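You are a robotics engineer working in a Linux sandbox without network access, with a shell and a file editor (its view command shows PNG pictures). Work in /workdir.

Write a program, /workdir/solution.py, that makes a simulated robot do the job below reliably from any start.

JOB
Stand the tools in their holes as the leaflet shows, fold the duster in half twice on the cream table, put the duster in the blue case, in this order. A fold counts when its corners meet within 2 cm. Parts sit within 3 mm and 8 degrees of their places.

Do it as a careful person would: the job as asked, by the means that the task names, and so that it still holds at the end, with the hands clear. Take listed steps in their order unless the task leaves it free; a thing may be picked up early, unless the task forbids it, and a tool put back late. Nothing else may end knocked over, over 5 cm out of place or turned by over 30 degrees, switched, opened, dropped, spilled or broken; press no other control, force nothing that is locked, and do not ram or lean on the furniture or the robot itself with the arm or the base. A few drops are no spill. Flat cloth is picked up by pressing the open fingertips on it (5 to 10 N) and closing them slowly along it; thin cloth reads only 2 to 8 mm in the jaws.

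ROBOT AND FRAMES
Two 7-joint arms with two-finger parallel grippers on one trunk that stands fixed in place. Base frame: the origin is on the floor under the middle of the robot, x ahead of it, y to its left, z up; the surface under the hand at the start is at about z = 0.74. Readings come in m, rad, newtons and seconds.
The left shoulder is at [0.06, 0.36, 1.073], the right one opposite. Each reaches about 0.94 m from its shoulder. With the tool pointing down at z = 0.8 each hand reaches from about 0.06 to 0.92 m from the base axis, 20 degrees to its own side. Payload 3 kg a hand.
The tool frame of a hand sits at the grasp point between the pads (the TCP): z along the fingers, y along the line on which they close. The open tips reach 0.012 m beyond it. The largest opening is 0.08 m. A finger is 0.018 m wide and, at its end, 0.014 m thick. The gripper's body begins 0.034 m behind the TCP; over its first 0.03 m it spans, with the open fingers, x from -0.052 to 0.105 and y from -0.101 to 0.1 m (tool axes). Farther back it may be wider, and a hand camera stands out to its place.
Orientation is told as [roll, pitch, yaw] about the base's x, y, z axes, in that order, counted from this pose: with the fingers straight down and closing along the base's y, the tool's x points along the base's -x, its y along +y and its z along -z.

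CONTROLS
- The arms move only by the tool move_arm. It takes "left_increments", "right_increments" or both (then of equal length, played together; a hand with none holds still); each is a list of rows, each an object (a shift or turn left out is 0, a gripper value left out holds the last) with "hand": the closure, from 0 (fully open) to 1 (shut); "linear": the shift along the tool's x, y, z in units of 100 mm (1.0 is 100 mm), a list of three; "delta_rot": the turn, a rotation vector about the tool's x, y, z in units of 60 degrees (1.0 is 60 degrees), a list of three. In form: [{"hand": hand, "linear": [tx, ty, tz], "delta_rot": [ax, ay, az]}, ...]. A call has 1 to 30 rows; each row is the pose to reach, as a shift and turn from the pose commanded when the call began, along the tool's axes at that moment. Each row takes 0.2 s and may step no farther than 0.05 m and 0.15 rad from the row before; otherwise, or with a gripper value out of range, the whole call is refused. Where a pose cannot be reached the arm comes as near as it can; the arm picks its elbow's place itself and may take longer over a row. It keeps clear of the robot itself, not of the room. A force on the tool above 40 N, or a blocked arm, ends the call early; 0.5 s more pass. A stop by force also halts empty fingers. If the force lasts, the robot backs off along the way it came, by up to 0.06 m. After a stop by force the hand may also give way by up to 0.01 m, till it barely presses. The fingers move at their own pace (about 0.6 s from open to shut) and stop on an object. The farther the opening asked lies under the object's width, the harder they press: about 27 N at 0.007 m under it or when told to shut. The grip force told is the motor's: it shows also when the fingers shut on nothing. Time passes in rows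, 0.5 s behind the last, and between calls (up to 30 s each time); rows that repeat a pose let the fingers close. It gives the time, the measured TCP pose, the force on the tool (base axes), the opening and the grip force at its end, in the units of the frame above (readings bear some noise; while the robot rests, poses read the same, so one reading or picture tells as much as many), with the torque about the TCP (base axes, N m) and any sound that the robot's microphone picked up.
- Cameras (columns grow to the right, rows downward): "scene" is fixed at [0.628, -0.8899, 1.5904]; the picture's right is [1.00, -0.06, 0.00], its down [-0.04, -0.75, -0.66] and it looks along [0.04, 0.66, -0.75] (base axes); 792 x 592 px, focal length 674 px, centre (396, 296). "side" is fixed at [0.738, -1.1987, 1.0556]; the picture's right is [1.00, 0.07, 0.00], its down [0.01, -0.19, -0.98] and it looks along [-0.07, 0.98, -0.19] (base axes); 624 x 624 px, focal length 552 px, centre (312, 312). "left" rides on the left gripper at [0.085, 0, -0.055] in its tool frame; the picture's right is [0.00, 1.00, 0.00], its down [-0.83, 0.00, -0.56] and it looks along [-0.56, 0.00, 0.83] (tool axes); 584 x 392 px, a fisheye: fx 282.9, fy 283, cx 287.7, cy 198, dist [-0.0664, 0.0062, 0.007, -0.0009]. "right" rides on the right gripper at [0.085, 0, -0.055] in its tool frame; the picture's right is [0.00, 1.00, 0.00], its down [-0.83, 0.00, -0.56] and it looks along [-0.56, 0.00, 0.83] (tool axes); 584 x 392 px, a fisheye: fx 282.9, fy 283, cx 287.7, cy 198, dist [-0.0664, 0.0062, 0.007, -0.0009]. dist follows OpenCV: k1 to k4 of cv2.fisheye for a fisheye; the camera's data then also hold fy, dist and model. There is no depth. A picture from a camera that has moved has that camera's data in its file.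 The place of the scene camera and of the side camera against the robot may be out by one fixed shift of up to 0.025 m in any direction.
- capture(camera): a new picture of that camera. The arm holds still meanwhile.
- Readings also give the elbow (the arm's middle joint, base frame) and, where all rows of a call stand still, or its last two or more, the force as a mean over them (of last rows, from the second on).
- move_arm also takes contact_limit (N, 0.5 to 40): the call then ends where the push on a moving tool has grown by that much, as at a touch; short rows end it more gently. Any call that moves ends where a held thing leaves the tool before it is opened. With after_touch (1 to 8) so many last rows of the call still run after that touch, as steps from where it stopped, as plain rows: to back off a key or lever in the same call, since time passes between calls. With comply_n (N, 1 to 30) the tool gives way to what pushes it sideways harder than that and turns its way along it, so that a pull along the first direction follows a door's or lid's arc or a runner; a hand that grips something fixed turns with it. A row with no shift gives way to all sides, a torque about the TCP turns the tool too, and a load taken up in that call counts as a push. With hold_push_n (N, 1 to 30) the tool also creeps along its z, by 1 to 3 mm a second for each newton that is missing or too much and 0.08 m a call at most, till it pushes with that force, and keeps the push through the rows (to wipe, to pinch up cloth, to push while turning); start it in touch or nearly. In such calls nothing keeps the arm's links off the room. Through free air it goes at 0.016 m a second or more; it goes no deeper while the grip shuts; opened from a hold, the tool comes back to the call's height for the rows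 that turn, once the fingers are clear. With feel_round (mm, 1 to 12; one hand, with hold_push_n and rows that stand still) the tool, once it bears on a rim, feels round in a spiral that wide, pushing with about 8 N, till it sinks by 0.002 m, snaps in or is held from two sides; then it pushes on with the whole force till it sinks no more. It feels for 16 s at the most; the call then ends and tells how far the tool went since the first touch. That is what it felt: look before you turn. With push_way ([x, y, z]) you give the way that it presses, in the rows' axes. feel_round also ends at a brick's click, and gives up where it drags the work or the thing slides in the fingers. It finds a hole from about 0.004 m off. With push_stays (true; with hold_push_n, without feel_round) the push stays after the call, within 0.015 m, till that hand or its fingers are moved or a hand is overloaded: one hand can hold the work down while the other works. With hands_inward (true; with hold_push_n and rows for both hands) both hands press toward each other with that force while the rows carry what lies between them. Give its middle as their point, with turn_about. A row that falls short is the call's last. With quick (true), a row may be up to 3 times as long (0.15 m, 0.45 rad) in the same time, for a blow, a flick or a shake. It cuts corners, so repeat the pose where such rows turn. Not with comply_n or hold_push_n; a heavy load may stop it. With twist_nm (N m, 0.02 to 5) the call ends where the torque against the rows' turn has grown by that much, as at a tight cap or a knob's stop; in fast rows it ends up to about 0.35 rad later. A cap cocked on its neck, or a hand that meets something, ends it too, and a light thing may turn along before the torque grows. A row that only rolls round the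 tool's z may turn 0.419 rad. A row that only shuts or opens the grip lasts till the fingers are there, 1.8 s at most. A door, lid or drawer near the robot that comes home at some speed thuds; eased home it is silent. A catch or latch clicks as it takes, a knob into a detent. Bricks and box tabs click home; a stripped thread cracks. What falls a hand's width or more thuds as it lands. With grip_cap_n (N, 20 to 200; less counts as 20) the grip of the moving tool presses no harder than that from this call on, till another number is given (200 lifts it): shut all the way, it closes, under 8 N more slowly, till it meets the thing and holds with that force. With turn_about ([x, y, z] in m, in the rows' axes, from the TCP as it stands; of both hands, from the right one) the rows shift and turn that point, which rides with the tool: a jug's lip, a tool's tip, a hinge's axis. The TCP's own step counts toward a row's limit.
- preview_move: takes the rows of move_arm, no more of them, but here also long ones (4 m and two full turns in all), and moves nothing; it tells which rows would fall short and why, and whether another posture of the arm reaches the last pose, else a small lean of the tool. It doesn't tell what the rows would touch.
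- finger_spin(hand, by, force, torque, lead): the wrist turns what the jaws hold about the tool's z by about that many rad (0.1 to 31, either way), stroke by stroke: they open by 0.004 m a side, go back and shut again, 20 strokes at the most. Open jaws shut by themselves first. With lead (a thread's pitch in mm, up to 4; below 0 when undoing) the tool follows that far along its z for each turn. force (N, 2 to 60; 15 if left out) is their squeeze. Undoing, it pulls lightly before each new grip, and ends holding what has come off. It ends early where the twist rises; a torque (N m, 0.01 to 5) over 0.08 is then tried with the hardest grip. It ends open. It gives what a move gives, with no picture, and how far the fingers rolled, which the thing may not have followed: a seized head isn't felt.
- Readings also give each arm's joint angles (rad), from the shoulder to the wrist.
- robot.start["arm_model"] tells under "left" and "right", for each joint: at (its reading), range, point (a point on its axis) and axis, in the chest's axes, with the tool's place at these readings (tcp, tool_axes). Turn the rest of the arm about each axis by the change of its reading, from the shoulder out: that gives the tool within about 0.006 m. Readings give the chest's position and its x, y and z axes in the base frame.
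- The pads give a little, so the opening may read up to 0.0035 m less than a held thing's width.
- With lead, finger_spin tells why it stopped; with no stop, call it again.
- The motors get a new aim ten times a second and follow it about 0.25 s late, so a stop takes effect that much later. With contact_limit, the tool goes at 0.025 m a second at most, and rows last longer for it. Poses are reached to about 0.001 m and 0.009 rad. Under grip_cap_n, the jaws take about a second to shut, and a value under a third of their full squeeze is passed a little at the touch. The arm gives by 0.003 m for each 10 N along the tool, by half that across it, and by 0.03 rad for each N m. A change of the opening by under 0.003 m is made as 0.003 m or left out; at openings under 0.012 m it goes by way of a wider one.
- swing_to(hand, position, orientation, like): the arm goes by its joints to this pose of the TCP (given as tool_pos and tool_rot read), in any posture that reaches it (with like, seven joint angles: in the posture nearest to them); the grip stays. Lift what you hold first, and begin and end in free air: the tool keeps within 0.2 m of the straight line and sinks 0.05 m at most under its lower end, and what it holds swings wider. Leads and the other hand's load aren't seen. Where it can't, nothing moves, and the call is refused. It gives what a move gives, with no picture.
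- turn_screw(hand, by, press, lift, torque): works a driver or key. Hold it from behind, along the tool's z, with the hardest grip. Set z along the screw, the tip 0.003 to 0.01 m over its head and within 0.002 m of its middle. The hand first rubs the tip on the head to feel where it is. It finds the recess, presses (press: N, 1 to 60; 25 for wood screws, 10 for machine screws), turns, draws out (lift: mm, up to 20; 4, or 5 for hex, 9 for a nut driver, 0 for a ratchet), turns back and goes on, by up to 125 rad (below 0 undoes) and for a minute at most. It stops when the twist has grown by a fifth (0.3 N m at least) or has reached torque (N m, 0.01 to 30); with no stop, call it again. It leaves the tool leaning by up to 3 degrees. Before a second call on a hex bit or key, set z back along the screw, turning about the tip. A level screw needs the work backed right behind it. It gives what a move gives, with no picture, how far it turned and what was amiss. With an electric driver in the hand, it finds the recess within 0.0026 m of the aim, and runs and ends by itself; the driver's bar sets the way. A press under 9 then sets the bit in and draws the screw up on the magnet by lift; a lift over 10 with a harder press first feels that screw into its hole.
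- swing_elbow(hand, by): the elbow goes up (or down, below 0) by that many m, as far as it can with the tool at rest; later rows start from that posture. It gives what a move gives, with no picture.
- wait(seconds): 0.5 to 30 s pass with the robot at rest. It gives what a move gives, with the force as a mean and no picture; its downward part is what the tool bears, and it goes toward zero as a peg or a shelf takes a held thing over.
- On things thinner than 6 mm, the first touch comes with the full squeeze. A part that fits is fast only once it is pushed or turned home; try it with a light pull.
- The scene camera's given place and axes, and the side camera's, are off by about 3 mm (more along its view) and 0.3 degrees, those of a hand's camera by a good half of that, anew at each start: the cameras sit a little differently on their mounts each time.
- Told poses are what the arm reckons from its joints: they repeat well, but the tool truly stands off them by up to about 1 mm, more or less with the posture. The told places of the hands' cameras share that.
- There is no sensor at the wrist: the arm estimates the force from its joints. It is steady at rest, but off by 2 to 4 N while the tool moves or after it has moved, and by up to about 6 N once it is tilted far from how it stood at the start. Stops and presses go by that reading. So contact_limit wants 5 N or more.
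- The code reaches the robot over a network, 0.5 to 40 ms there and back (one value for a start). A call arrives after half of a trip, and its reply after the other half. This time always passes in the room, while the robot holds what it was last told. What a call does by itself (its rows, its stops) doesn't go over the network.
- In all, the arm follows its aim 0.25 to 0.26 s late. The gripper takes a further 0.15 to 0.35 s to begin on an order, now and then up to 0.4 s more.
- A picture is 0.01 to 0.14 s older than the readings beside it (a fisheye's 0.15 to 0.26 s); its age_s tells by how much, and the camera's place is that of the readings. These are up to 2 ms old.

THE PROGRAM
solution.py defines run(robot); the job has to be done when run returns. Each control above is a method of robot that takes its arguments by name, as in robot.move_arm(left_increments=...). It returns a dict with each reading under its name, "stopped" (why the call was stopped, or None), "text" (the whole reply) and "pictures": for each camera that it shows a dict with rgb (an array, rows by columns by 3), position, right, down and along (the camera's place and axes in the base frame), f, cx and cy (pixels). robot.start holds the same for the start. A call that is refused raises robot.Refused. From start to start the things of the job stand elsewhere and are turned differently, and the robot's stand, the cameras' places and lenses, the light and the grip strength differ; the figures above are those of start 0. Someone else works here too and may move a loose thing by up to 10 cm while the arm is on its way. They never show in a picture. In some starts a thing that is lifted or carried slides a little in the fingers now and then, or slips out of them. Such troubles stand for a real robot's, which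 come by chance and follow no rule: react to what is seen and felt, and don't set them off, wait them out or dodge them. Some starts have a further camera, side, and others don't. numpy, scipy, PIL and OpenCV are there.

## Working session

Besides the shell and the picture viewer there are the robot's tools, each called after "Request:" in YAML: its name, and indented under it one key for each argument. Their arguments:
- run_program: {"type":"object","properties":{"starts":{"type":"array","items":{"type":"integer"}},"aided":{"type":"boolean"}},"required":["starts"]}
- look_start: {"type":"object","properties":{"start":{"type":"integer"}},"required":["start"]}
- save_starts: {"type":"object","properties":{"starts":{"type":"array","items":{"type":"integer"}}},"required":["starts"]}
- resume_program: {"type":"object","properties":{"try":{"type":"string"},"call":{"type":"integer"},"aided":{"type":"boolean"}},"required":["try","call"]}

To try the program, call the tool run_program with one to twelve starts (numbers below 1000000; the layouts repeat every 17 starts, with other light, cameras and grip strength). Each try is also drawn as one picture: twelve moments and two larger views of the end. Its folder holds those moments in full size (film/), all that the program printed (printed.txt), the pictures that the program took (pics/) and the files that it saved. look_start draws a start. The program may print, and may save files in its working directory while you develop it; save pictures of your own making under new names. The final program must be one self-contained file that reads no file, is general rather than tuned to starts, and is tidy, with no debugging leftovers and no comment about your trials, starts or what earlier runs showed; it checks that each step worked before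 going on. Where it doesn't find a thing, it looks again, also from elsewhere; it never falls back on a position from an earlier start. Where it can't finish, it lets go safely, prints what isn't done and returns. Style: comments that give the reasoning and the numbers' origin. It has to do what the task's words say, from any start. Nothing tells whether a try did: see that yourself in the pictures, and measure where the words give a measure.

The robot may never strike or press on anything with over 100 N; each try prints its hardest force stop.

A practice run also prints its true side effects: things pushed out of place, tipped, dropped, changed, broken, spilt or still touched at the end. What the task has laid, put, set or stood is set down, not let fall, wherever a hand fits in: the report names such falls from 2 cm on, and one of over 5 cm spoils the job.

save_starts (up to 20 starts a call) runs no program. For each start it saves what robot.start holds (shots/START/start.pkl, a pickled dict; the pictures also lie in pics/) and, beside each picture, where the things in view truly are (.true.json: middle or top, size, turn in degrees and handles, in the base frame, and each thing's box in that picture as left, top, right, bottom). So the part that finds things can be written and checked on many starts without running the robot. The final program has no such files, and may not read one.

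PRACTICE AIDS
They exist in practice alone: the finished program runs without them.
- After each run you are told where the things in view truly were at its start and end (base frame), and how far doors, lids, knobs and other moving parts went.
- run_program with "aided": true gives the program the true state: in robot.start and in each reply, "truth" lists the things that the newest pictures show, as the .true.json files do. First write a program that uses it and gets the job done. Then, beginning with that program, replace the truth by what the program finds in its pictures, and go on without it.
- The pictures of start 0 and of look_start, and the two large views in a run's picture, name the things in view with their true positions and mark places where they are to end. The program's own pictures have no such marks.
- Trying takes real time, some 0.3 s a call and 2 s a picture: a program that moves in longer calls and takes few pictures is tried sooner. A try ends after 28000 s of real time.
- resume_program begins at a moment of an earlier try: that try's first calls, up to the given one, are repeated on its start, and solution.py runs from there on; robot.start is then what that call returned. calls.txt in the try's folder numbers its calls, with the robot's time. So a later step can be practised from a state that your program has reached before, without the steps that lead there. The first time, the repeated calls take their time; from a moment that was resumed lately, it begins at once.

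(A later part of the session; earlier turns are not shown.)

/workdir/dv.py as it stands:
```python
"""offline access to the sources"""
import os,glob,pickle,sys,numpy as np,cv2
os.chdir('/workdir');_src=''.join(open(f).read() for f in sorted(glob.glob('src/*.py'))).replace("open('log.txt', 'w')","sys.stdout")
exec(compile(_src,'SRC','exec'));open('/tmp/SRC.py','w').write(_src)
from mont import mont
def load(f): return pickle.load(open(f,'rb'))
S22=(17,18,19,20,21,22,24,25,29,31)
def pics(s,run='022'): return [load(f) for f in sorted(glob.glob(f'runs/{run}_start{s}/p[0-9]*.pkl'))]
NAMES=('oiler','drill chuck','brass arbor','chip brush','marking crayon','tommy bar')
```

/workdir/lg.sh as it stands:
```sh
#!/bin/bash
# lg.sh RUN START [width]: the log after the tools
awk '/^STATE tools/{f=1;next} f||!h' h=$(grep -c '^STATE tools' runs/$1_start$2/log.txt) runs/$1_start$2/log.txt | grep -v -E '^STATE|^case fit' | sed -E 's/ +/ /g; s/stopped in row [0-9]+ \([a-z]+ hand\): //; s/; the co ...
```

Request:
run_program:
  starts: [85,86,88,90,91,92,93,98]
  aided: true

```text
start 85: the program ran to its end; ended at 1122 s after 493 calls; force stops 3, the hardest at 40 N; side effects: none; picture: runs/037_start85/film.png
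truly, at the start (base frame, m): blue case middle [0.538, -0.242, 0.753], turned 122.0 degrees; oiler middle [0.638, 0.034, 0.778], turned -115.0 degrees; drill chuck middle [0.712, -0.083, 0.766], turned 164.0 degrees; brass arbor middle [0.765, -0.104, 0.767], turned 131.0 degrees; chip brush middle [0.583, -0.033, 0.787], turned -45.0 degrees; marking crayon middle [0.677, -0.127, 0.781], turned -45.0 degrees; tommy bar middle [0.631, -0.081, 0.778], turned -45.0 degrees; duster middle [0.742, -0.396, 0.761], its own corners [[0.752, -0.294, 0.741], [0.797, -0.377, 0.741], [0.753, -0.467, 0.789], [0.679, -0.348, 0.75]], 22% lying open; cream table top [0.993, -0.47, 0.74], turned -45.0 degrees; blue case inside top [0.558, -0.23, 0.744], turned 122.0 degrees; tool block middle [0.641, -0.091, 0.749], turned -45.0 degrees
truly, at the end (base frame, m): blue case middle [0.729, -0.446, 0.753], turned -41.0 degrees; oiler middle [0.734, -0.326, 0.784], turned 32.0 degrees; drill chuck middle [0.761, -0.35, 0.772], turned 130.0 degrees; brass arbor middle [0.786, -0.372, 0.773], turned -101.0 degrees; chip brush middle [0.809, -0.391, 0.787], turned 72.0 degrees; marking crayon middle [0.829, -0.409, 0.781], turned 54.0 degrees; tommy bar middle [0.85, -0.428, 0.778], turned 43.0 degrees; duster middle [0.55, -0.25, 0.756], its own corners [[0.436, -0.142, 0.762], [0.511, -0.27, 0.742], [0.566, -0.198, 0.746], [0.531, -0.264, 0.759]], 24% lying open; cream table top [0.993, -0.47, 0.74], turned -45.0 degrees; blue case inside top [0.714, -0.463, 0.744], turned -41.0 degrees; blue work t-shirt middle [1.004, -0.569, 0.784], its own corners (two of the hem, then the upper outer ends) [[0.944, -0.64, 0.743], [0.998, -0.549, 0.742], [1.034, -0.714, 0.752], [0.914, -0.575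, 0.741]], the middle of its top edge [1.103, -0.515, 0.745], 12% lying open

start 86: the program ran to its end; ended at 1120 s after 709 calls; force stops 1, the hardest at 40 N; side effects: wiper on the floor; picture: runs/037_start86/film.png
truly, at the start (base frame, m): blue case middle [0.568, -0.175, 0.753], turned -147.0 degrees; oiler middle [0.672, 0.031, 0.778], turned 37.0 degrees; drill chuck middle [0.724, -0.018, 0.766], turned 129.0 degrees; brass arbor middle [0.653, 0.096, 0.767], turned 30.0 degrees; chip brush middle [0.583, 0.038, 0.787], turned -45.0 degrees; marking crayon middle [0.677, -0.056, 0.781], turned -45.0 degrees; tommy bar middle [0.631, -0.011, 0.778], turned -45.0 degrees; duster middle [0.742, -0.326, 0.761], its own corners [[0.752, -0.223, 0.741], [0.797, -0.306, 0.741], [0.753, -0.396, 0.789], [0.679, -0.277, 0.75]], 22% lying open; cream table top [0.993, -0.4, 0.74], turned -45.0 degrees; blue case inside top [0.555, -0.155, 0.744], turned -147.0 degrees; tool block middle [0.641, -0.02, 0.749], turned -45.0 degrees
truly, at the end (base frame, m): blue case middle [0.727, -0.378, 0.753], turned -44.0 degrees; oiler middle [0.737, -0.259, 0.784], turned 131.0 degrees; drill chuck middle [0.765, -0.284, 0.772], turned 62.0 degrees; brass arbor middle [0.788, -0.307, 0.773], turned 164.0 degrees; chip brush middle [0.81, -0.327, 0.787], turned 26.0 degrees; marking crayon middle [0.83, -0.347, 0.781], turned 39.0 degrees; tommy bar middle [0.848, -0.364, 0.778], turned 39.0 degrees; duster middle [0.294, -0.275, 0.008], its own corners [[0.159, -0.198, 0.008], [0.195, -0.419, 0.01], [0.375, -0.267, 0.003], [0.381, -0.178, 0.048]], 61% lying open; cream table top [0.993, -0.4, 0.74], turned -45.0 degrees; blue case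 inside top [0.712, -0.395, 0.744], turned -44.0 degrees; blue work t-shirt middle [1.004, -0.498, 0.784], its own corners (two of the hem, then the upper outer ends) [[0.944, -0.569, 0.743], [0.999, -0.479, 0.742], [1.034, -0.643, 0.752], [0.914, -0.504, 0.741]], the middle of its top edge [1.103, -0.444, 0.745], 12% lying open

start 88: the program crashed; ended at 385 s after 214 calls; force stops 0; side effects: none; picture: runs/037_start88/film.png
truly, at the start (base frame, m): blue case middle [0.455, -0.21, 0.753], turned 31.0 degrees; oiler middle [0.58, -0.033, 0.778], turned -86.0 degrees; drill chuck middle [0.467, 0.01, 0.766], turned -67.0 degrees; brass arbor middle [0.588, 0.136, 0.767], turned -123.0 degrees; chip brush middle [0.497, -0.022, 0.787], turned -45.0 degrees; marking crayon middle [0.591, -0.117, 0.781], turned -45.0 degrees; tommy bar middle [0.546, -0.072, 0.778], turned -45.0 degrees; duster middle [0.61, -0.317, 0.759], its own corners [[0.64, -0.204, 0.744], [0.67, -0.294, 0.741], [0.599, -0.395, 0.741], [0.489, -0.349, 0.741]], 29% lying open; cream table top [0.887, -0.435, 0.74], turned -45.0 degrees; blue case inside top [0.467, -0.23, 0.744], turned 31.0 degrees; tool block middle [0.555, -0.081, 0.749], turned -45.0 degrees; leaflet middle [0.934, -0.207, 0.873], turned -51.0 degrees; blue work t-shirt middle [0.898, -0.534, 0.784], its own corners (two of the hem, then the upper outer ends) [[0.838, -0.605, 0.743], [0.892, -0.514, 0.742], [0.928, -0.679, 0.752], [0.808, -0.54, 0.741]], the middle of its top edge [0.997, -0.479, 0.745], 12% lying open
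truly, at the end (base frame, m): blue case middle [0.626, -0.392, 0.753], turned -31.0 degrees; oiler middle [0.609, -0.274, 0.784], turned -139.0 degrees; drill chuck middle [0.641, -0.292, 0.772], turned 90.0 degrees; brass arbor middle [0.669, -0.309, 0.773], turned -64.0 degrees; chip brush middle [0.695, -0.325, 0.787], turned -1.0 degrees; marking crayon middle [0.719, -0.339, 0.781], turned 65.0 degrees; tommy bar middle [0.741, -0.352, 0.778], turned 34.0 degrees; duster middle [0.618, 0.048, 0.762], its own corners [[0.592, 0.082, 0.741], [0.644, 0.129, 0.741], [0.628, 0.036, 0.741], [0.527, 0.052, 0.741]], 21% lying open; cream table top [0.887, -0.435, 0.74], turned -45.0 degrees; blue case inside top [0.614, -0.412, 0.744], turned -31.0 degrees; blue work t-shirt middle [0.898, -0.534, 0.784], its own corners (two of the hem, then the upper outer ends) [[0.838, -0.605, 0.743], [0.892, -0.514, 0.742], [0.928, -0.679, 0.752], [0.808, -0.54, 0.741]], the middle of its top edge [0.997, -0.479, 0.745], 12% lying open; leaflet middle [0.934, -0.207, 0.873], turned -51.0 degrees; tool block middle [0.555, -0.081, 0.749], turned -45.0 degrees
Traceback (most recent call last):
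  File "solution.py", line 1686, in run
    if tag=='tools': D.make_room();mark(b,'room',D.home)
                     ~~~~~~~~~~~^^
  File "solution.py", line 1446, in make_room
    return slide_case(self.bench, Case(*self.table.point(*CASE_ASIDE)[:2], self.table.yaw))
  File "solution.py", line 1181, in slide_case
    raise Setback('the case could not be slid to its place')
<run_path>.Setback: the case could not be slid to its place

start 90: the program ran to its end; ended at 1125 s after 509 calls; force stops 4, the hardest at 40 N; side effects: none; picture: runs/037_start90/film.png
truly, at the start (base frame, m): blue case middle [0.493, -0.043, 0.753], turned -39.0 degrees; oiler middle [0.631, 0.256, 0.778], turned -125.0 degrees; drill chuck middle [0.619, 0.073, 0.772], turned -45.0 degrees; brass arbor middle [0.7, 0.069, 0.767], turned -169.0 degrees; chip brush middle [0.547, 0.144, 0.787], turned -45.0 degrees; marking crayon middle [0.641, 0.05, 0.781], turned -45.0 degrees; tommy bar middle [0.596, 0.095, 0.778], turned -45.0 degrees; duster middle [0.705, -0.143, 0.759], its own corners [[0.704, -0.045, 0.741], [0.761, -0.122, 0.741], [0.708, -0.202, 0.741], [0.665, -0.069, 0.754]], 22% lying open; cream table top [0.958, -0.294, 0.74], turned -45.0 degrees; blue case inside top [0.479, -0.061, 0.744], turned -39.0 degrees; tool block middle [0.605, 0.086, 0.749], turned -45.0 degrees
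truly, at the end (base frame, m): blue case middle [0.692, -0.274, 0.753], turned -44.0 degrees; oiler middle [0.703, -0.155, 0.784], turned -120.0 degrees; drill chuck middle [0.729, -0.18, 0.772], turned 78.0 degrees; brass arbor middle [0.753, -0.203, 0.773], turned 109.0 degrees; chip brush middle [0.775, -0.224, 0.787], turned -18.0 degrees; marking crayon middle [0.794, -0.243, 0.781], turned 30.0 degrees; tommy bar middle [0.813, -0.26, 0.778], turned 120.0 degrees; duster middle [0.498, -0.052, 0.743], its own corners [[0.294, -0.065, 0.744], [0.518, -0.248, 0.741], [0.701, -0.034, 0.752], [0.48, 0.141, 0.746]], 95% lying open; cream table top [0.958, -0.294, 0.74], turned -45.0 degrees; blue case inside top [0.677, -0.29, 0.744], turned -44.0 degrees; blue work t-shirt middle [0.968, -0.392, 0.784], its own corners (two of the hem, then the upper outer ends) [[0.908, -0.464, 0.743], [0.963, -0.373, 0.742], [0.999, -0.537, 0.752], [0.879, -0.398, 0.741]], the middle of its top edge [1.068, -0.338, 0.745], 12% lying open

start 91: the program ran to its end; ended at 1110 s after 465 calls; force stops 0; side effects: none; picture: runs/037_start91/film.png
truly, at the start (base frame, m): blue case middle [0.444, -0.255, 0.753], turned 57.0 degrees; oiler middle [0.454, -0.042, 0.778], turned -15.0 degrees; drill chuck middle [0.633, -0.075, 0.766], turned 101.0 degrees; brass arbor middle [0.527, -0.13, 0.767], turned 3.0 degrees; chip brush middle [0.477, 0.003, 0.787], turned -45.0 degrees; marking crayon middle [0.571, -0.091, 0.781], turned -45.0 degrees; tommy bar middle [0.525, -0.046, 0.778], turned -45.0 degrees; duster middle [0.665, -0.304, 0.76], its own corners [[0.668, -0.208, 0.745], [0.714, -0.284, 0.741], [0.705, -0.365, 0.768], [0.573, -0.279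, 0.745]], 21% lying open; cream table top [0.887, -0.435, 0.74], turned -45.0 degrees; blue case inside top [0.463, -0.267, 0.744], turned 57.0 degrees; tool block middle [0.535, -0.055, 0.749], turned -45.0 degrees; leaflet middle [0.9, -0.15, 0.873], turned -47.0 degrees
truly, at the end (base frame, m): blue case middle [0.624, -0.412, 0.753], turned -43.0 degrees; oiler middle [0.633, -0.293, 0.784], turned 84.0 degrees; drill chuck middle [0.66, -0.318, 0.772], turned 161.0 degrees; brass arbor middle [0.684, -0.341, 0.773], turned 53.0 degrees; chip brush middle [0.706, -0.362, 0.787], turned -17.0 degrees; marking crayon middle [0.725, -0.38, 0.781], turned 15.0 degrees; tommy bar middle [0.744, -0.398, 0.778], turned 16.0 degrees; duster middle [0.463, -0.106, 0.752], its own corners [[0.455, 0.008, 0.775], [0.648, -0.161, 0.747], [0.438, 0.005, 0.777], [0.326, -0.163, 0.75]], 46% lying open; cream table top [0.887, -0.435, 0.74], turned -45.0 degrees; blue case inside top [0.608, -0.429, 0.744], turned -43.0 degrees; tool block middle [0.538, -0.051, 0.749], turned -36.0 degrees; leaflet middle [0.9, -0.15, 0.873], turned -47.0 degrees

start 92: the program ran to its end; ended at 1110 s after 502 calls; force stops 5, the hardest at 40 N; side effects: none; picture: runs/037_start92/film.png
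truly, at the start (base frame, m): blue case middle [0.496, -0.111, 0.753], turned -136.0 degrees; oiler middle [0.63, -0.042, 0.778], turned -89.0 degrees; drill chuck middle [0.565, 0.083, 0.766], turned -112.0 degrees; brass arbor middle [0.579, 0.135, 0.767], turned 46.0 degrees; chip brush middle [0.64, 0.121, 0.787], turned -53.0 degrees; marking crayon middle [0.72, 0.014, 0.781], turned -53.0 degrees; tommy bar middle [0.682, 0.066, 0.778], turned -53.0 degrees; duster middle [0.742, -0.255, 0.761], its own corners [[0.752, -0.153, 0.741], [0.797, -0.235, 0.741], [0.753, -0.325, 0.789], [0.679, -0.206, 0.75]], 22% lying open; cream table top [0.993, -0.329, 0.74], turned -45.0 degrees; blue case inside top [0.48, -0.094, 0.744], turned -136.0 degrees; tool block middle [0.69, 0.055, 0.749], turned -53.0 degrees
truly, at the end (base frame, m): blue case middle [0.726, -0.309, 0.753], turned -44.0 degrees; oiler middle [0.736, -0.19, 0.784], turned -8.0 degrees; drill chuck middle [0.764, -0.215, 0.772], turned -40.0 degrees; brass arbor middle [0.787, -0.239, 0.773], turned 57.0 degrees; chip brush middle [0.809, -0.259, 0.787], turned 20.0 degrees; marking crayon middle [0.828, -0.278, 0.781], turned 29.0 degrees; tommy bar middle [0.847, -0.296, 0.778], turned 28.0 degrees; duster middle [0.549, -0.077, 0.743], its own corners [[0.552, -0.284, 0.741], [0.349, -0.074, 0.741], [0.541, 0.112, 0.741], [0.753, -0.07, 0.742]], 94% lying open; cream table top [0.993, -0.329, 0.74], turned -45.0 degrees; blue case inside top [0.71, -0.326, 0.744], turned -44.0 degrees; tool block middle [0.69, 0.055, 0.749], turned -53.0 degrees; leaflet middle [1.006, -0.117, 0.873], turned -48.0 degrees

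start 93: the program ran to its end; ended at 1105 s after 586 calls; force stops 3, the hardest at 40 N; side effects: none; picture: runs/037_start93/film.png
truly, at the start (base frame, m): blue case middle [0.442, -0.234, 0.753], turned 143.0 degrees; oiler middle [0.424, -0.027, 0.778], turned 161.0 degrees; drill chuck middle [0.5, -0.062, 0.766], turned 56.0 degrees; brass arbor middle [0.599, -0.105, 0.767], turned -112.0 degrees; chip brush middle [0.522, 0.025, 0.787], turned -45.0 degrees; marking crayon middle [0.617, -0.069, 0.781], turned -45.0 degrees; tommy bar middle [0.572, -0.024, 0.778], turned -45.0 degrees; duster middle [0.624, -0.335, 0.756], its own corners [[0.644, -0.23, 0.749], [0.683, -0.308, 0.741], [0.647, -0.399, 0.741], [0.51, -0.345, 0.749]], 32% lying open; cream table top [0.887, -0.435, 0.74], turned -45.0 degrees; blue case inside top [0.456, -0.216, 0.744], turned 143.0 degrees; tool block middle [0.581, -0.033, 0.749], turned -45.0 degrees; leaflet middle [0.915, -0.163, 0.873], turned -44.0 degrees
truly, at the end (base frame, m): blue case middle [0.622, -0.418, 0.753], turned -46.0 degrees; oiler middle [0.638, -0.299, 0.784], turned -70.0 degrees; drill chuck middle [0.663, -0.326, 0.772], turned 148.0 degrees; brass arbor middle [0.686, -0.35, 0.773], turned -61.0 degrees; chip brush middle [0.707, -0.372, 0.787], turned 42.0 degrees; marking crayon middle [0.725, -0.391, 0.781], turned 41.0 degrees; tommy bar middle [0.743, -0.41, 0.778], turned 58.0 degrees; duster middle [0.408, -0.219, 0.758], its own corners [[0.527, -0.31, 0.76], [0.385, -0.154, 0.744], [0.379, -0.187, 0.741], [0.371, -0.229, 0.747]], 30% lying open; cream table top [0.887, -0.435, 0.74], turned -45.0 degrees; blue case inside top [0.605, -0.434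, 0.744], turned -46.0 degrees; blue work t-shirt middle [0.898, -0.534, 0.784], its own corners (two of the hem, then the upper outer ends) [[0.838, -0.605, 0.743], [0.893, -0.514, 0.742], [0.928, -0.678, 0.752], [0.808, -0.54, 0.741]], the middle of its top edge [0.997, -0.479, 0.745], 12% lying open

start 98: the program ran to its end; ended at 1105 s after 480 calls; force stops 2, the hardest at 40 N; side effects: none; picture: runs/037_start98/film.png
truly, at the start (base frame, m): blue case middle [0.422, -0.237, 0.753], turned -139.0 degrees; oiler middle [0.452, 0.031, 0.778], turned 130.0 degrees; drill chuck middle [0.501, -0.078, 0.766], turned -36.0 degrees; brass arbor middle [0.464, -0.056, 0.767], turned -145.0 degrees; chip brush middle [0.519, 0.008, 0.787], turned -43.0 degrees; marking crayon middle [0.617, -0.083, 0.781], turned -43.0 degrees; tommy bar middle [0.57, -0.039, 0.778], turned -43.0 degrees; duster middle [0.614, -0.311, 0.757], its own corners [[0.618, -0.195, 0.741], [0.674, -0.277, 0.742], [0.608, -0.371, 0.741], [0.523, -0.328, 0.741]], 28% lying open; cream table top [0.887, -0.435, 0.74], turned -45.0 degrees; blue case inside top [0.406, -0.22, 0.744], turned -139.0 degrees; tool block middle [0.579, -0.048, 0.749], turned -43.0 degrees
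truly, at the end (base frame, m): blue case middle [0.62, -0.416, 0.753], turned -45.0 degrees; oiler middle [0.634, -0.298, 0.784], turned -130.0 degrees; drill chuck middle [0.659, -0.324, 0.772], turned -3.0 degrees; brass arbor middle [0.683, -0.347, 0.773], turned -81.0 degrees; chip brush middle [0.704, -0.368, 0.787], turned 20.0 degrees; marking crayon middle [0.722, -0.388, 0.781], turned 31.0 degrees; tommy bar middle [0.741, -0.407, 0.778], turned 20.0 degrees; duster middle [0.461, -0.183, 0.746], its own corners [[0.484, 0.007, 0.742], [0.274, -0.179, 0.749], [0.469, -0.388, 0.741], [0.638, -0.168, 0.75]], 86% lying open; cream table top [0.887, -0.435, 0.74], turned -45.0 degrees; blue case inside top [0.604, -0.432, 0.744], turned -45.0 degrees; tool block middle [0.563, -0.07, 0.749], turned -31.0 degrees; leaflet middle [0.886, -0.203, 0.873], turned -46.0 degrees
```

```bash
cd /workdir; for s in 85 86 90 91 92 93 98; do echo == $s; ./lg.sh 037 $s 130 | grep -E 'ROUND|SETBACK|RESULT|edge|look area' | sed -E 's/\[\[.*//; s/\[[0-9]+ (p[0-9]+)\] look area/\1/; s/edge \[.*\] /edge /; s/SETBACK the/!/; s/ROUND/\n/' | tr '\n' ' ' | sed -E 's/  ([0-9]{3,4}) /\n\1 /g'; echo; done
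```

```text
== 85
p29 0.19  p31 0.18  p32 0.18  
346 p35 0.06  p36 0.17  
374 p37 0.16  p38 0.17  
407 p39 0.28  edge False 0.242 
460 p40 0.39  edge False 0.258 ! right hand does not hold the duster 
512 p41 0.29  edge False 0.207 
562 p42 0.70  edge False 0.251 ! left hand does not hold the duster 
592 p43 0.72  edge False 0.253 ! left hand does not hold the duster 
622 p44 0.75  edge True 0.283 ! left hand does not hold the duster 
651 p45 0.75  edge False 0.269 ! hands did not get where they should 
705 p46 0.26  edge False 0.222 
765 p47 0.46  edge False 0.260 
818 p48 0.80  edge False 0.266 ! right hand does not hold the duster 
864 p49 0.84  edge False 0.267 
913 p50 0.95  edge False 0.262 
968 p51 1.01  edge False 0.271 ! right hand does not hold the duster 
1014 p52 0.97  edge False 0.256 
1067 p53 0.92  edge True 0.293 ! hands did not get where they should 
== 86
p29 0.19  p31 0.14  p32 0.17  
311 p34 0.09  p35 0.17  
336 p36 0.17  p37 0.14  
373 p38 0.21  edge False 0.186 
430 p39 0.37  edge False 0.189 ! hands did not get where they should 
497 ! duster was not found 
520 ! duster was not found 
542 ! duster was not found 
565 ! duster was not found 
587 ! duster was not found 
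608 ! duster was not found 
630 ! duster was not found 
650 ! duster was not found 
671 ! duster was not found 
692 ! duster was not found 
714 ! duster was not found 
734 ! duster was not found 
754 ! duster was not found 
776 ! duster was not found 
797 ! duster was not found 
818 ! duster was not found 
839 ! duster was not found 
862 ! duster was not found 
884 ! duster was not found 
907 ! duster was not found 
928 ! duster was not found 
948 ! duster was not found 
968 ! duster was not found 
988 ! duster was not found 
1010 ! duster was not found 
1031 ! duster was not found 
1053 ! duster was not found 
1076 ! duster was not found 
1098 ! duster was not found 
== 90
p29 0.19  p31 0.17  p32 0.15  
302 p34 0.07  p35 0.14  
328 p36 0.19  p37 0.18  
355 p38 0.17  p39 0.16  
390 p40 0.19  p41 0.18  
426 p42 0.37  edge False 0.187 
476 p43 0.85  edge False 0.242 ! left hand does not hold the duster 
511 p44 0.86  edge False 0.251 ! left hand does not hold the duster 
543 p45 0.87  edge False 0.251 
599 p46 0.93  edge False 0.280 ! left hand does not hold the duster 
634 p47 0.93  edge False 0.280 
689 p48 1.02  edge True 0.306 ! left hand does not hold the duster 
716 p49 0.99  edge False 0.271 ! left hand does not hold the duster 
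746 p50 1.02  edge False 0.272 ! right arm did not get where it should 
782 p51 1.01  edge False 0.267 ! left hand does not hold the duster 
815 p52 1.02  edge False 0.280 
875 p53 1.03  edge True 0.294 ! left hand does not hold the duster 
911 p54 1.00  edge True 0.296 ! left hand does not hold the duster 
938 p55 0.99  edge True 0.295 ! left hand does not hold the duster 
967 p56 0.99  edge True 0.295 ! left hand does not hold the duster 
1001 p57 0.98  edge True 0.296 ! left hand does not hold the duster 
1034 p58 0.98  edge True 0.296 ! left hand does not hold the duster 
1066 p59 0.98  edge True 0.296 ! left hand does not hold the duster 
1097 p60 0.97  edge True 0.294 ! left hand does not hold the duster 
== 91
p29 0.19  p31 0.20  p32 0.19  
339 p34 0.05  p35 0.19  
368 p36 0.20  p37 0.18  edge False 0.189 ! left hand does not hold the duster 
399 p38 0.21  p39 0.20  
433 p40 0.25  edge False 0.223 ! right hand does not hold the duster 
482 p41 0.27  edge False 0.213 
534 p42 0.48  edge False 0.191 
594 p43 0.41  edge False 0.235 ! left hand does not hold the duster 
658 p44 0.42  edge False 0.245 ! left hand does not hold the duster 
688 p45 0.43  edge False 0.241 
739 p46 0.94  edge True 0.292 p49 0.52  RESULT fold1 p49 t 807  ! hands did not get where they should 
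833 p50 0.52  edge False 0.272 ! left hand does not hold the duster 
898 p51 0.39  edge False 0.201 
958 p52 0.75  edge False 0.240 ! left hand does not hold the duster 
993 p53 0.78  edge False 0.241 ! left hand does not hold the duster 
1053 p54 0.33  edge False 0.247 
== 92
p29 0.19  p31 0.14  p32 0.15  
288 p34 0.08  p35 0.14  
316 p36 0.15  p37 0.14  
349 p38 0.34  edge False 0.243 
399 p39 0.43  edge False 0.224 
456 p40 0.89  edge True 0.294 ! left hand does not hold the duster 
488 p41 0.93  edge False 0.240 
540 p42 0.97  edge False 0.254 ! hands did not get where they should 
601 p43 0.25  edge False 0.192 
657 p44 0.46  edge False 0.302 
704 p45 0.74  edge False 0.231 ! left hand does not hold the duster 
765 p46 0.20  edge False 0.232 ! right hand does not hold the duster 
808 p47 0.20  edge False 0.226 
861 p48 0.74  edge False 0.214 ! left hand does not hold the duster 
896 p49 0.76  edge False 0.212 ! left hand does not hold the duster 
924 p50 0.77  edge False 0.208 ! left hand does not hold the duster 
952 p51 0.76  edge False 0.209 ! left hand does not hold the duster 
980 p52 0.76  edge False 0.212 ! left hand does not hold the duster 
1008 p53 0.78  edge False 0.213 ! right hand does not hold the duster 
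1056 p54 0.78  edge False 0.273 
== 93
p29 0.31  p31 0.19  p32 0.19  
362 p36 0.10  p37 0.19  
390 p38 0.21  
419 p39 0.28  edge False 0.237 
477 p40 0.46  edge False 0.309 
530 p41 0.58  edge False 0.224 ! right arm did not get where it should 
572 p42 0.57  edge False 0.221 ! right arm did not get where it should 
608 p43 0.58  edge False 0.195 ! hands did not get where they should 
676 p44 0.30  edge False 0.193 ! left arm cannot swing: it found no way there; nothing moved 
692 p45 0.30  edge False 0.200 ! left arm cannot swing: it found no way there; nothing moved 
707 p46 0.30  edge False 0.200 ! left arm cannot swing: it found no way there; nothing moved 
724 p47 0.30  edge False 0.190 ! left arm cannot swing: it found no way there; nothing moved 
738 p48 0.30  edge False 0.193 ! left arm cannot swing: it found no way there; nothing moved 
753 p49 0.30  edge False 0.193 ! left arm cannot swing: it found no way there; nothing moved 
767 p50 0.30  edge False 0.193 ! left arm cannot swing: it found no way there; nothing moved 
783 p51 0.30  edge False 0.193 ! left arm cannot swing: it found no way there; nothing moved 
799 p52 0.30  edge False 0.190 ! left arm cannot swing: it found no way there; nothing moved 
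814 p53 0.30  edge False 0.193 ! left arm cannot swing: it found no way there; nothing moved 
830 p54 0.30  edge False 0.187 ! left arm cannot swing: it found no way there; nothing moved 
845 p55 0.30  edge False 0.193 ! left arm cannot swing: it found no way there; nothing moved 
861 p56 0.30  edge False 0.193 ! left arm cannot swing: it found no way there; nothing moved 
876 p57 0.30  edge False 0.214 ! left arm cannot swing: it found no way there; nothing moved 
891 p58 0.30  edge False 0.193 ! left arm cannot swing: it found no way there; nothing moved 
906 p59 0.30  edge False 0.193 ! left arm cannot swing: it found no way there; nothing moved 
922 p60 0.30  edge False 0.193 ! left arm cannot swing: it found no way there; nothing moved 
937 p61 0.30  edge False 0.193 ! left arm cannot swing: it found no way there; nothing moved 
952 p62 0.30  edge False 0.193 ! left arm cannot swing: it found no way there; nothing moved 
968 p63 0.30  edge False 0.187 ! left arm cannot swing: it found no way there; nothing moved 
983 p64 0.30  edge False 0.200 ! left arm cannot swing: it found no way there; nothing moved 
998 p65 0.30  edge False 0.193 ! left arm cannot swing: it found no way there; nothing moved 
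1013 p66 0.30  edge False 0.214 ! left arm cannot swing: it found no way there; nothing moved 
1028 p67 0.30  edge False 0.193 ! left arm cannot swing: it found no way there; nothing moved 
1043 p68 0.30  edge False 0.193 ! left arm cannot swing: it found no way there; nothing moved 
1059 p69 0.30  edge False 0.190 ! left arm cannot swing: it found no way there; nothing moved 
1074 p70 0.30  edge False 0.214 ! left arm cannot swing: it found no way there; nothing moved 
1089 p71 0.30  edge False 0.193 ! left arm cannot swing: it found no way there; nothing moved 
== 98
p29 0.29  p31 0.21  p32 0.21  
298 p34 0.05  p35 0.21  edge False 0.186 ! right hand does not hold the duster 
345 p36 0.22  p37 0.22  edge False 0.199 ! right hand does not hold the duster 
398 p38 0.22  p39 0.22  edge False 0.187 
460 p40 0.42  edge False 0.211 ! left hand does not hold the duster 
490 p41 0.42  edge False 0.211 ! left hand does not hold the duster 
517 p42 0.42  edge False 0.234 ! hands did not get where they should 
576 p43 0.28  edge False 0.192 
635 p44 0.48  edge False 0.237 ! right hand does not hold the duster 
686 p45 0.50  edge False 0.242 
740 p46 0.96  edge False 0.277 
798 p47 0.99  edge False 0.270 
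859 p48 0.99  edge False 0.270 ! left hand does not hold the duster 
891 p49 1.00  edge False 0.268 ! hands did not get where they should 
944 p50 0.99  edge False 0.290 
997 p51 0.98  edge True 0.295 ! hands did not get where they should 
1051 p52 0.25  edge False 0.238 
```

```bash
cd /workdir; for s in 90 91; do echo == $s; ./lg.sh 037 $s 330 | grep -E 'pinch|\] !|SETBACK' | sed -E 's/\[\[.*\]\]//' | cut -c1-200 | head -48; done
```

```text
== 90
[345 p37] pinch right [0.2992 0.0921] yaw 137 touch 0.7573 True 7  w 0.0799 0.0068 elb 1.38 1.31
[378] ! right p [ 0.5292 -0.1599 0.7523] off [0. 0. 0.] ang 0.4 q [ 0.293 0.538 0.087 2.311 -0.152 0.297 0.408] F [ 3.3 0.4 -0.7] the force on the tool passed its limit at 40 N (the readings are from 
[379] ! right p [ 0.5294 -0.1599 0.7522] off [ 0.0002 0. -0.0001] ang 0.1 q [ 0.293 0.538 0.087 2.309 -0.152 0.3 0.407] F [ 3.3 -1. -0.9] the force on the tool passed its limit at 40 N (the readings a
[380] ! right p [ 0.5289 -0.16 0.7524] off [-0.0005 -0.0001 0.0002] ang 0.1 q [ 0.293 0.536 0.087 2.311 -0.152 0.3 0.407] F [ 2.3 0.8 -1.3] the force on the tool passed its limit at 40 N (the readings
[380 p39] pinch right [0.2576 0.1173] yaw 51 touch 0.7523 False 1  w 0.0799 0.0119 elb 1.38 1.30
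[416 p41] pinch right [0.2632 0.1096] yaw 53 touch 0.7524 False 2  w 0.0799 0.0029 elb 1.38 1.30
[445 p42] pinch left [0.0685 0.2265] yaw -61 touch 0.7574 True 7  w 0.0018 0.0799 elb 1.30 1.38
[457 p42] pinch right [0.155 0.0971] yaw 119 touch 0.7564 True 7  w 0.0018 0.0018 elb 1.30 1.31
[502 p43] pinch left [0.0399 0.0519] yaw -2 touch 0.7550 True 7  w 0.0007 0.0799 elb 1.31 1.38
SETBACK the left hand does not hold the duster
[534 p44] pinch left [0.0324 0.0541] yaw -5 touch 0.7549 True 7  w 0.0007 0.0799 elb 1.31 1.38
SETBACK the left hand does not hold the duster
[566 p45] pinch left [0.033 0.0479] yaw -4 touch 0.7549 True 7  w 0.0018 0.0799 elb 1.31 1.38
[583 p45] pinch right [0.2516 0.0418] yaw 176 touch 0.7547 True 7  w 0.0018 0.0022 elb 1.31 1.33
[624 p46] pinch left [0.0441 0.0379] yaw 1 touch 0.7543 True 7  w 0.0000 0.0799 elb 1.30 1.38
SETBACK the left hand does not hold the duster
[655 p47] pinch left [0.0301 0.0379] yaw 1 touch 0.7545 True 7  w 0.0076 0.0799 elb 1.31 1.38
[672 p47] pinch right [0.2781 0.0399] yaw -179 touch 0.7539 True 7  w 0.0068 0.0025 elb 1.31 1.32
[708 p48] pinch left [0.0157 0.3398] yaw -85 touch 0.7716 True 7  w 0.0000 0.0799 elb 1.28 1.38
SETBACK the left hand does not hold the duster
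[736 p49] pinch left [0.0664 0.0437] yaw 5 touch 0.7544 True 7  w 0.0007 0.0799 elb 1.30 1.38
SETBACK the left hand does not hold the duster
[770 p50] pinch left [0.0644 0.0355] yaw 7 touch 0.7544 True 7  w 0.0018 0.0799 elb 1.30 1.38
[772] ! right p [ 0.5494 -0.2985 0.9342] off [ 0.0244 -0.069 0.1342] ang 26.6 q [ 0.45 0.063 -0.332 2.381 0.072 0.735 -1.955] F [ 2.8 0.3 -0.2] the force on the tool passed its limit at 40 N (the read
SETBACK the right arm did not get where it should
[806 p51] pinch left [0.0626 0.0356] yaw 6 touch 0.7548 True 7  w 0.0000 0.0799 elb 1.30 1.38
SETBACK the left hand does not hold the duster
[840 p52] pinch left [0.0577 0.0235] yaw 6 touch 0.7543 True 7  w 0.0025 0.0799 elb 1.30 1.38
[859 p52] pinch right [0.3026 0.0618] yaw -174 touch 0.7542 True 7  w 0.0025 0.0022 elb 1.30 1.31
[902 p53] pinch left [0.032 0.04 ] yaw -0 touch 0.7543 True 7  w 0.0000 0.0799 elb 1.31 1.38
SETBACK the left hand does not hold the duster
[930 p54] pinch left [0.0302 0.036 ] yaw 1 touch 0.7541 True 7  w 0.0000 0.0799 elb 1.31 1.38
SETBACK the left hand does not hold the duster
[958 p55] pinch left [0.0313 0.0319] yaw 2 touch 0.7541 True 7  w 0.0000 0.0799 elb 1.31 1.38
SETBACK the left hand does not hold the duster
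[991 p56] pinch left [0.0321 0.0279] yaw 2 touch 0.7539 True 7  w 0.0007 0.0799 elb 1.31 1.38
SETBACK the left hand does not hold the duster
[1024 p57] pinch left [0.0322 0.0238] yaw 3 touch 0.7537 True 7  w 0.0000 0.0799 elb 1.31 1.38
SETBACK the left hand does not hold the duster
[1058 p58] pinch left [0.0325 0.0197] yaw 4 touch 0.7540 True 7  w 0.0000 0.0799 elb 1.31 1.38
SETBACK the left hand does not hold the duster
[1086 p59] pinch left [0.033 0.0157] yaw 5 touch 0.7540 True 7  w 0.0000 0.0799 elb 1.31 1.38
SETBACK the left hand does not hold the duster
[1116 p60] pinch left [0.0354 0.0117] yaw 6 touch 0.7541 True 7  w 0.0000 0.0799 elb 1.31 1.38
SETBACK the left hand does not hold the duster
== 91
[388 p37] pinch left [0.2664 0.2172] yaw -96 touch 0.7567 True 7  w 0.0000 0.0799 elb 1.13 1.39
SETBACK the left hand does not hold the duster
[421 p39] pinch right [0.2626 0.1963] yaw -28 touch 0.7543 False 2  w 0.0799 0.0036 elb 1.37 1.32
[457 p40] pinch left [0.1135 0.1076] yaw 9 touch 0.7559 True 7  w 0.0026 0.0797 elb 1.25 1.39
[470 p40] pinch right [0.3002 0.1474] yaw -171 touch 0.7585 True 7  w 0.0024 0.0000 elb 1.25 1.32
SETBACK the right hand does not hold the duster
[506 p41] pinch left [0.1189 0.1017] yaw 12 touch 0.7560 True 7  w 0.0038 0.0799 elb 1.25 1.39
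[517 p41] pinch right [0.2944 0.1464] yaw -167 touch 0.7590 True 7  w 0.0038 0.0019 elb 1.25 1.32
[561 p42] pinch left [0.1228 0.0937] yaw 34 touch 0.7562 True 7  w 0.0026 0.0797 elb 1.24 1.39
[578 p42] pinch right [0.2502 0.1899] yaw -146 touch 0.7553 True 7  w 0.0026 0.0019 elb 1.25 1.32
[649 p43] pinch left [0.0614 0.3373] yaw -80 touch 0.7718 True 7  w 0.0370 0.0797 elb 1.29 1.39
SETBACK the left hand does not hold the duster
[678 p44] pinch left [0.0414 0.3486] yaw -78 touch 0.7715 True 7  w 0.0000 0.0797 elb 1.30 1.39
SETBACK the left hand does not hold the duster
[707 p45] pinch left [0.0371 0.3446] yaw -74 touch 0.7716 True 7  w 0.0077 0.0797 elb 1.30 1.39
[721 p45] pinch right [0.0902 0.1428] yaw 105 touch 0.7563 True 7  w 0.0026 0.0026 elb 1.31 1.33
[764 p46] pinch left [0.0402 0.0687] yaw -7 touch 0.7541 True 7  w 0.0031 0.0797 elb 1.27 1.39
[776 p46] pinch right [0.3068 0.0376] yaw 173 touch 0.7546 True 7  w 0.0012 0.0017 elb 1.27 1.34
[818] ! left p [ 0.3115 -0.0296 0.7774] off [-0.0247 0.0235 0.0229] ang 0.1 q [ 2.218 0.848 -1.047 2.583 2.553 0.956 -3.372] F [-1.4 2.1 -0.1] 
SETBACK the hands did not get where they should
[822] ! right p [ 0.2273 -0.1044 0.8926] off [-0.2994 0.4715 -0.1074] ang 43.3 q [ 1.004 -0.258 0.302 2.927 -0.976 0.833 1.119] F [-0.1 1. 0.1] 
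[858 p50] pinch left [0.0301 0.0839] yaw 1 touch 0.7549 True 7  w 0.0010 0.0797 elb 1.28 1.39
[875 p50] pinch right [0.2701 0.0879] yaw -179 touch 0.7556 True 7  w 0.0005 0.0029 elb 1.28 1.34
SETBACK the left hand does not hold the duster
[924 p51] pinch left [0.1271 0.0681] yaw 15 touch 0.7557 True 7  w 0.0036 0.0797 elb 1.24 1.39
[941 p51] pinch right [0.2889 0.1166] yaw -165 touch 0.7560 True 7  w 0.0031 0.0031 elb 1.24 1.32
[969] ! left p [ 0.2861 -0.1727 0.9157] off [0.0072 0.0325 0.1157] ang 2.9 q [ 2.464 1.047 -1.417 2.105 1.201 1.056 -0.251] F [-1.3 0. 0.2] 
[982 p52] pinch left [0.0646 0.0576] yaw 7 touch 0.7552 True 7  w 0.0000 0.0799 elb 1.27 1.39
SETBACK the left hand does not hold the duster
[1017 p53] pinch left [0.0628 0.0576] yaw 6 touch 0.7555 True 7  w 0.0014 0.0799 elb 1.27 1.39
[1034 p53] pinch right [0.2704 0.0856] yaw -174 touch 0.7551 True 7  w 0.0012 0.0043 elb 1.27 1.34
SETBACK the left hand does not hold the duster
[1076 p54] pinch left [0.089 0.0974] yaw 10 touch 0.7554 True 7  w 0.0062 0.0797 elb 1.27 1.39
[1094 p54] pinch right [0.3017 0.1302] yaw -170 touch 0.7536 True 7  w 0.0024 0.0019 elb 1.26 1.32
```

```bash
cd /workdir; sed -i 's/(pinch (\\w)\\w+|grab|kite) \\\[ \*(\\S+) +(\\S+) \*\\\] \*(\\S\*)/(pinch (\\w)\\w+|grab|kite) \\[ *(\\S+) +([^ \\]]+) *\\] *(\\S*)/' cm.py; grep -n 'pinch' cm.py; python cm.py 037_start90,037_start92 'pinch' 0 21
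```

```text
16:    m=re.search(r'(pinch (\w)\w+|grab|kite) \[ *(\S+) +([^ \]]+) *\] *(\S*)',l);t=str(n)
```

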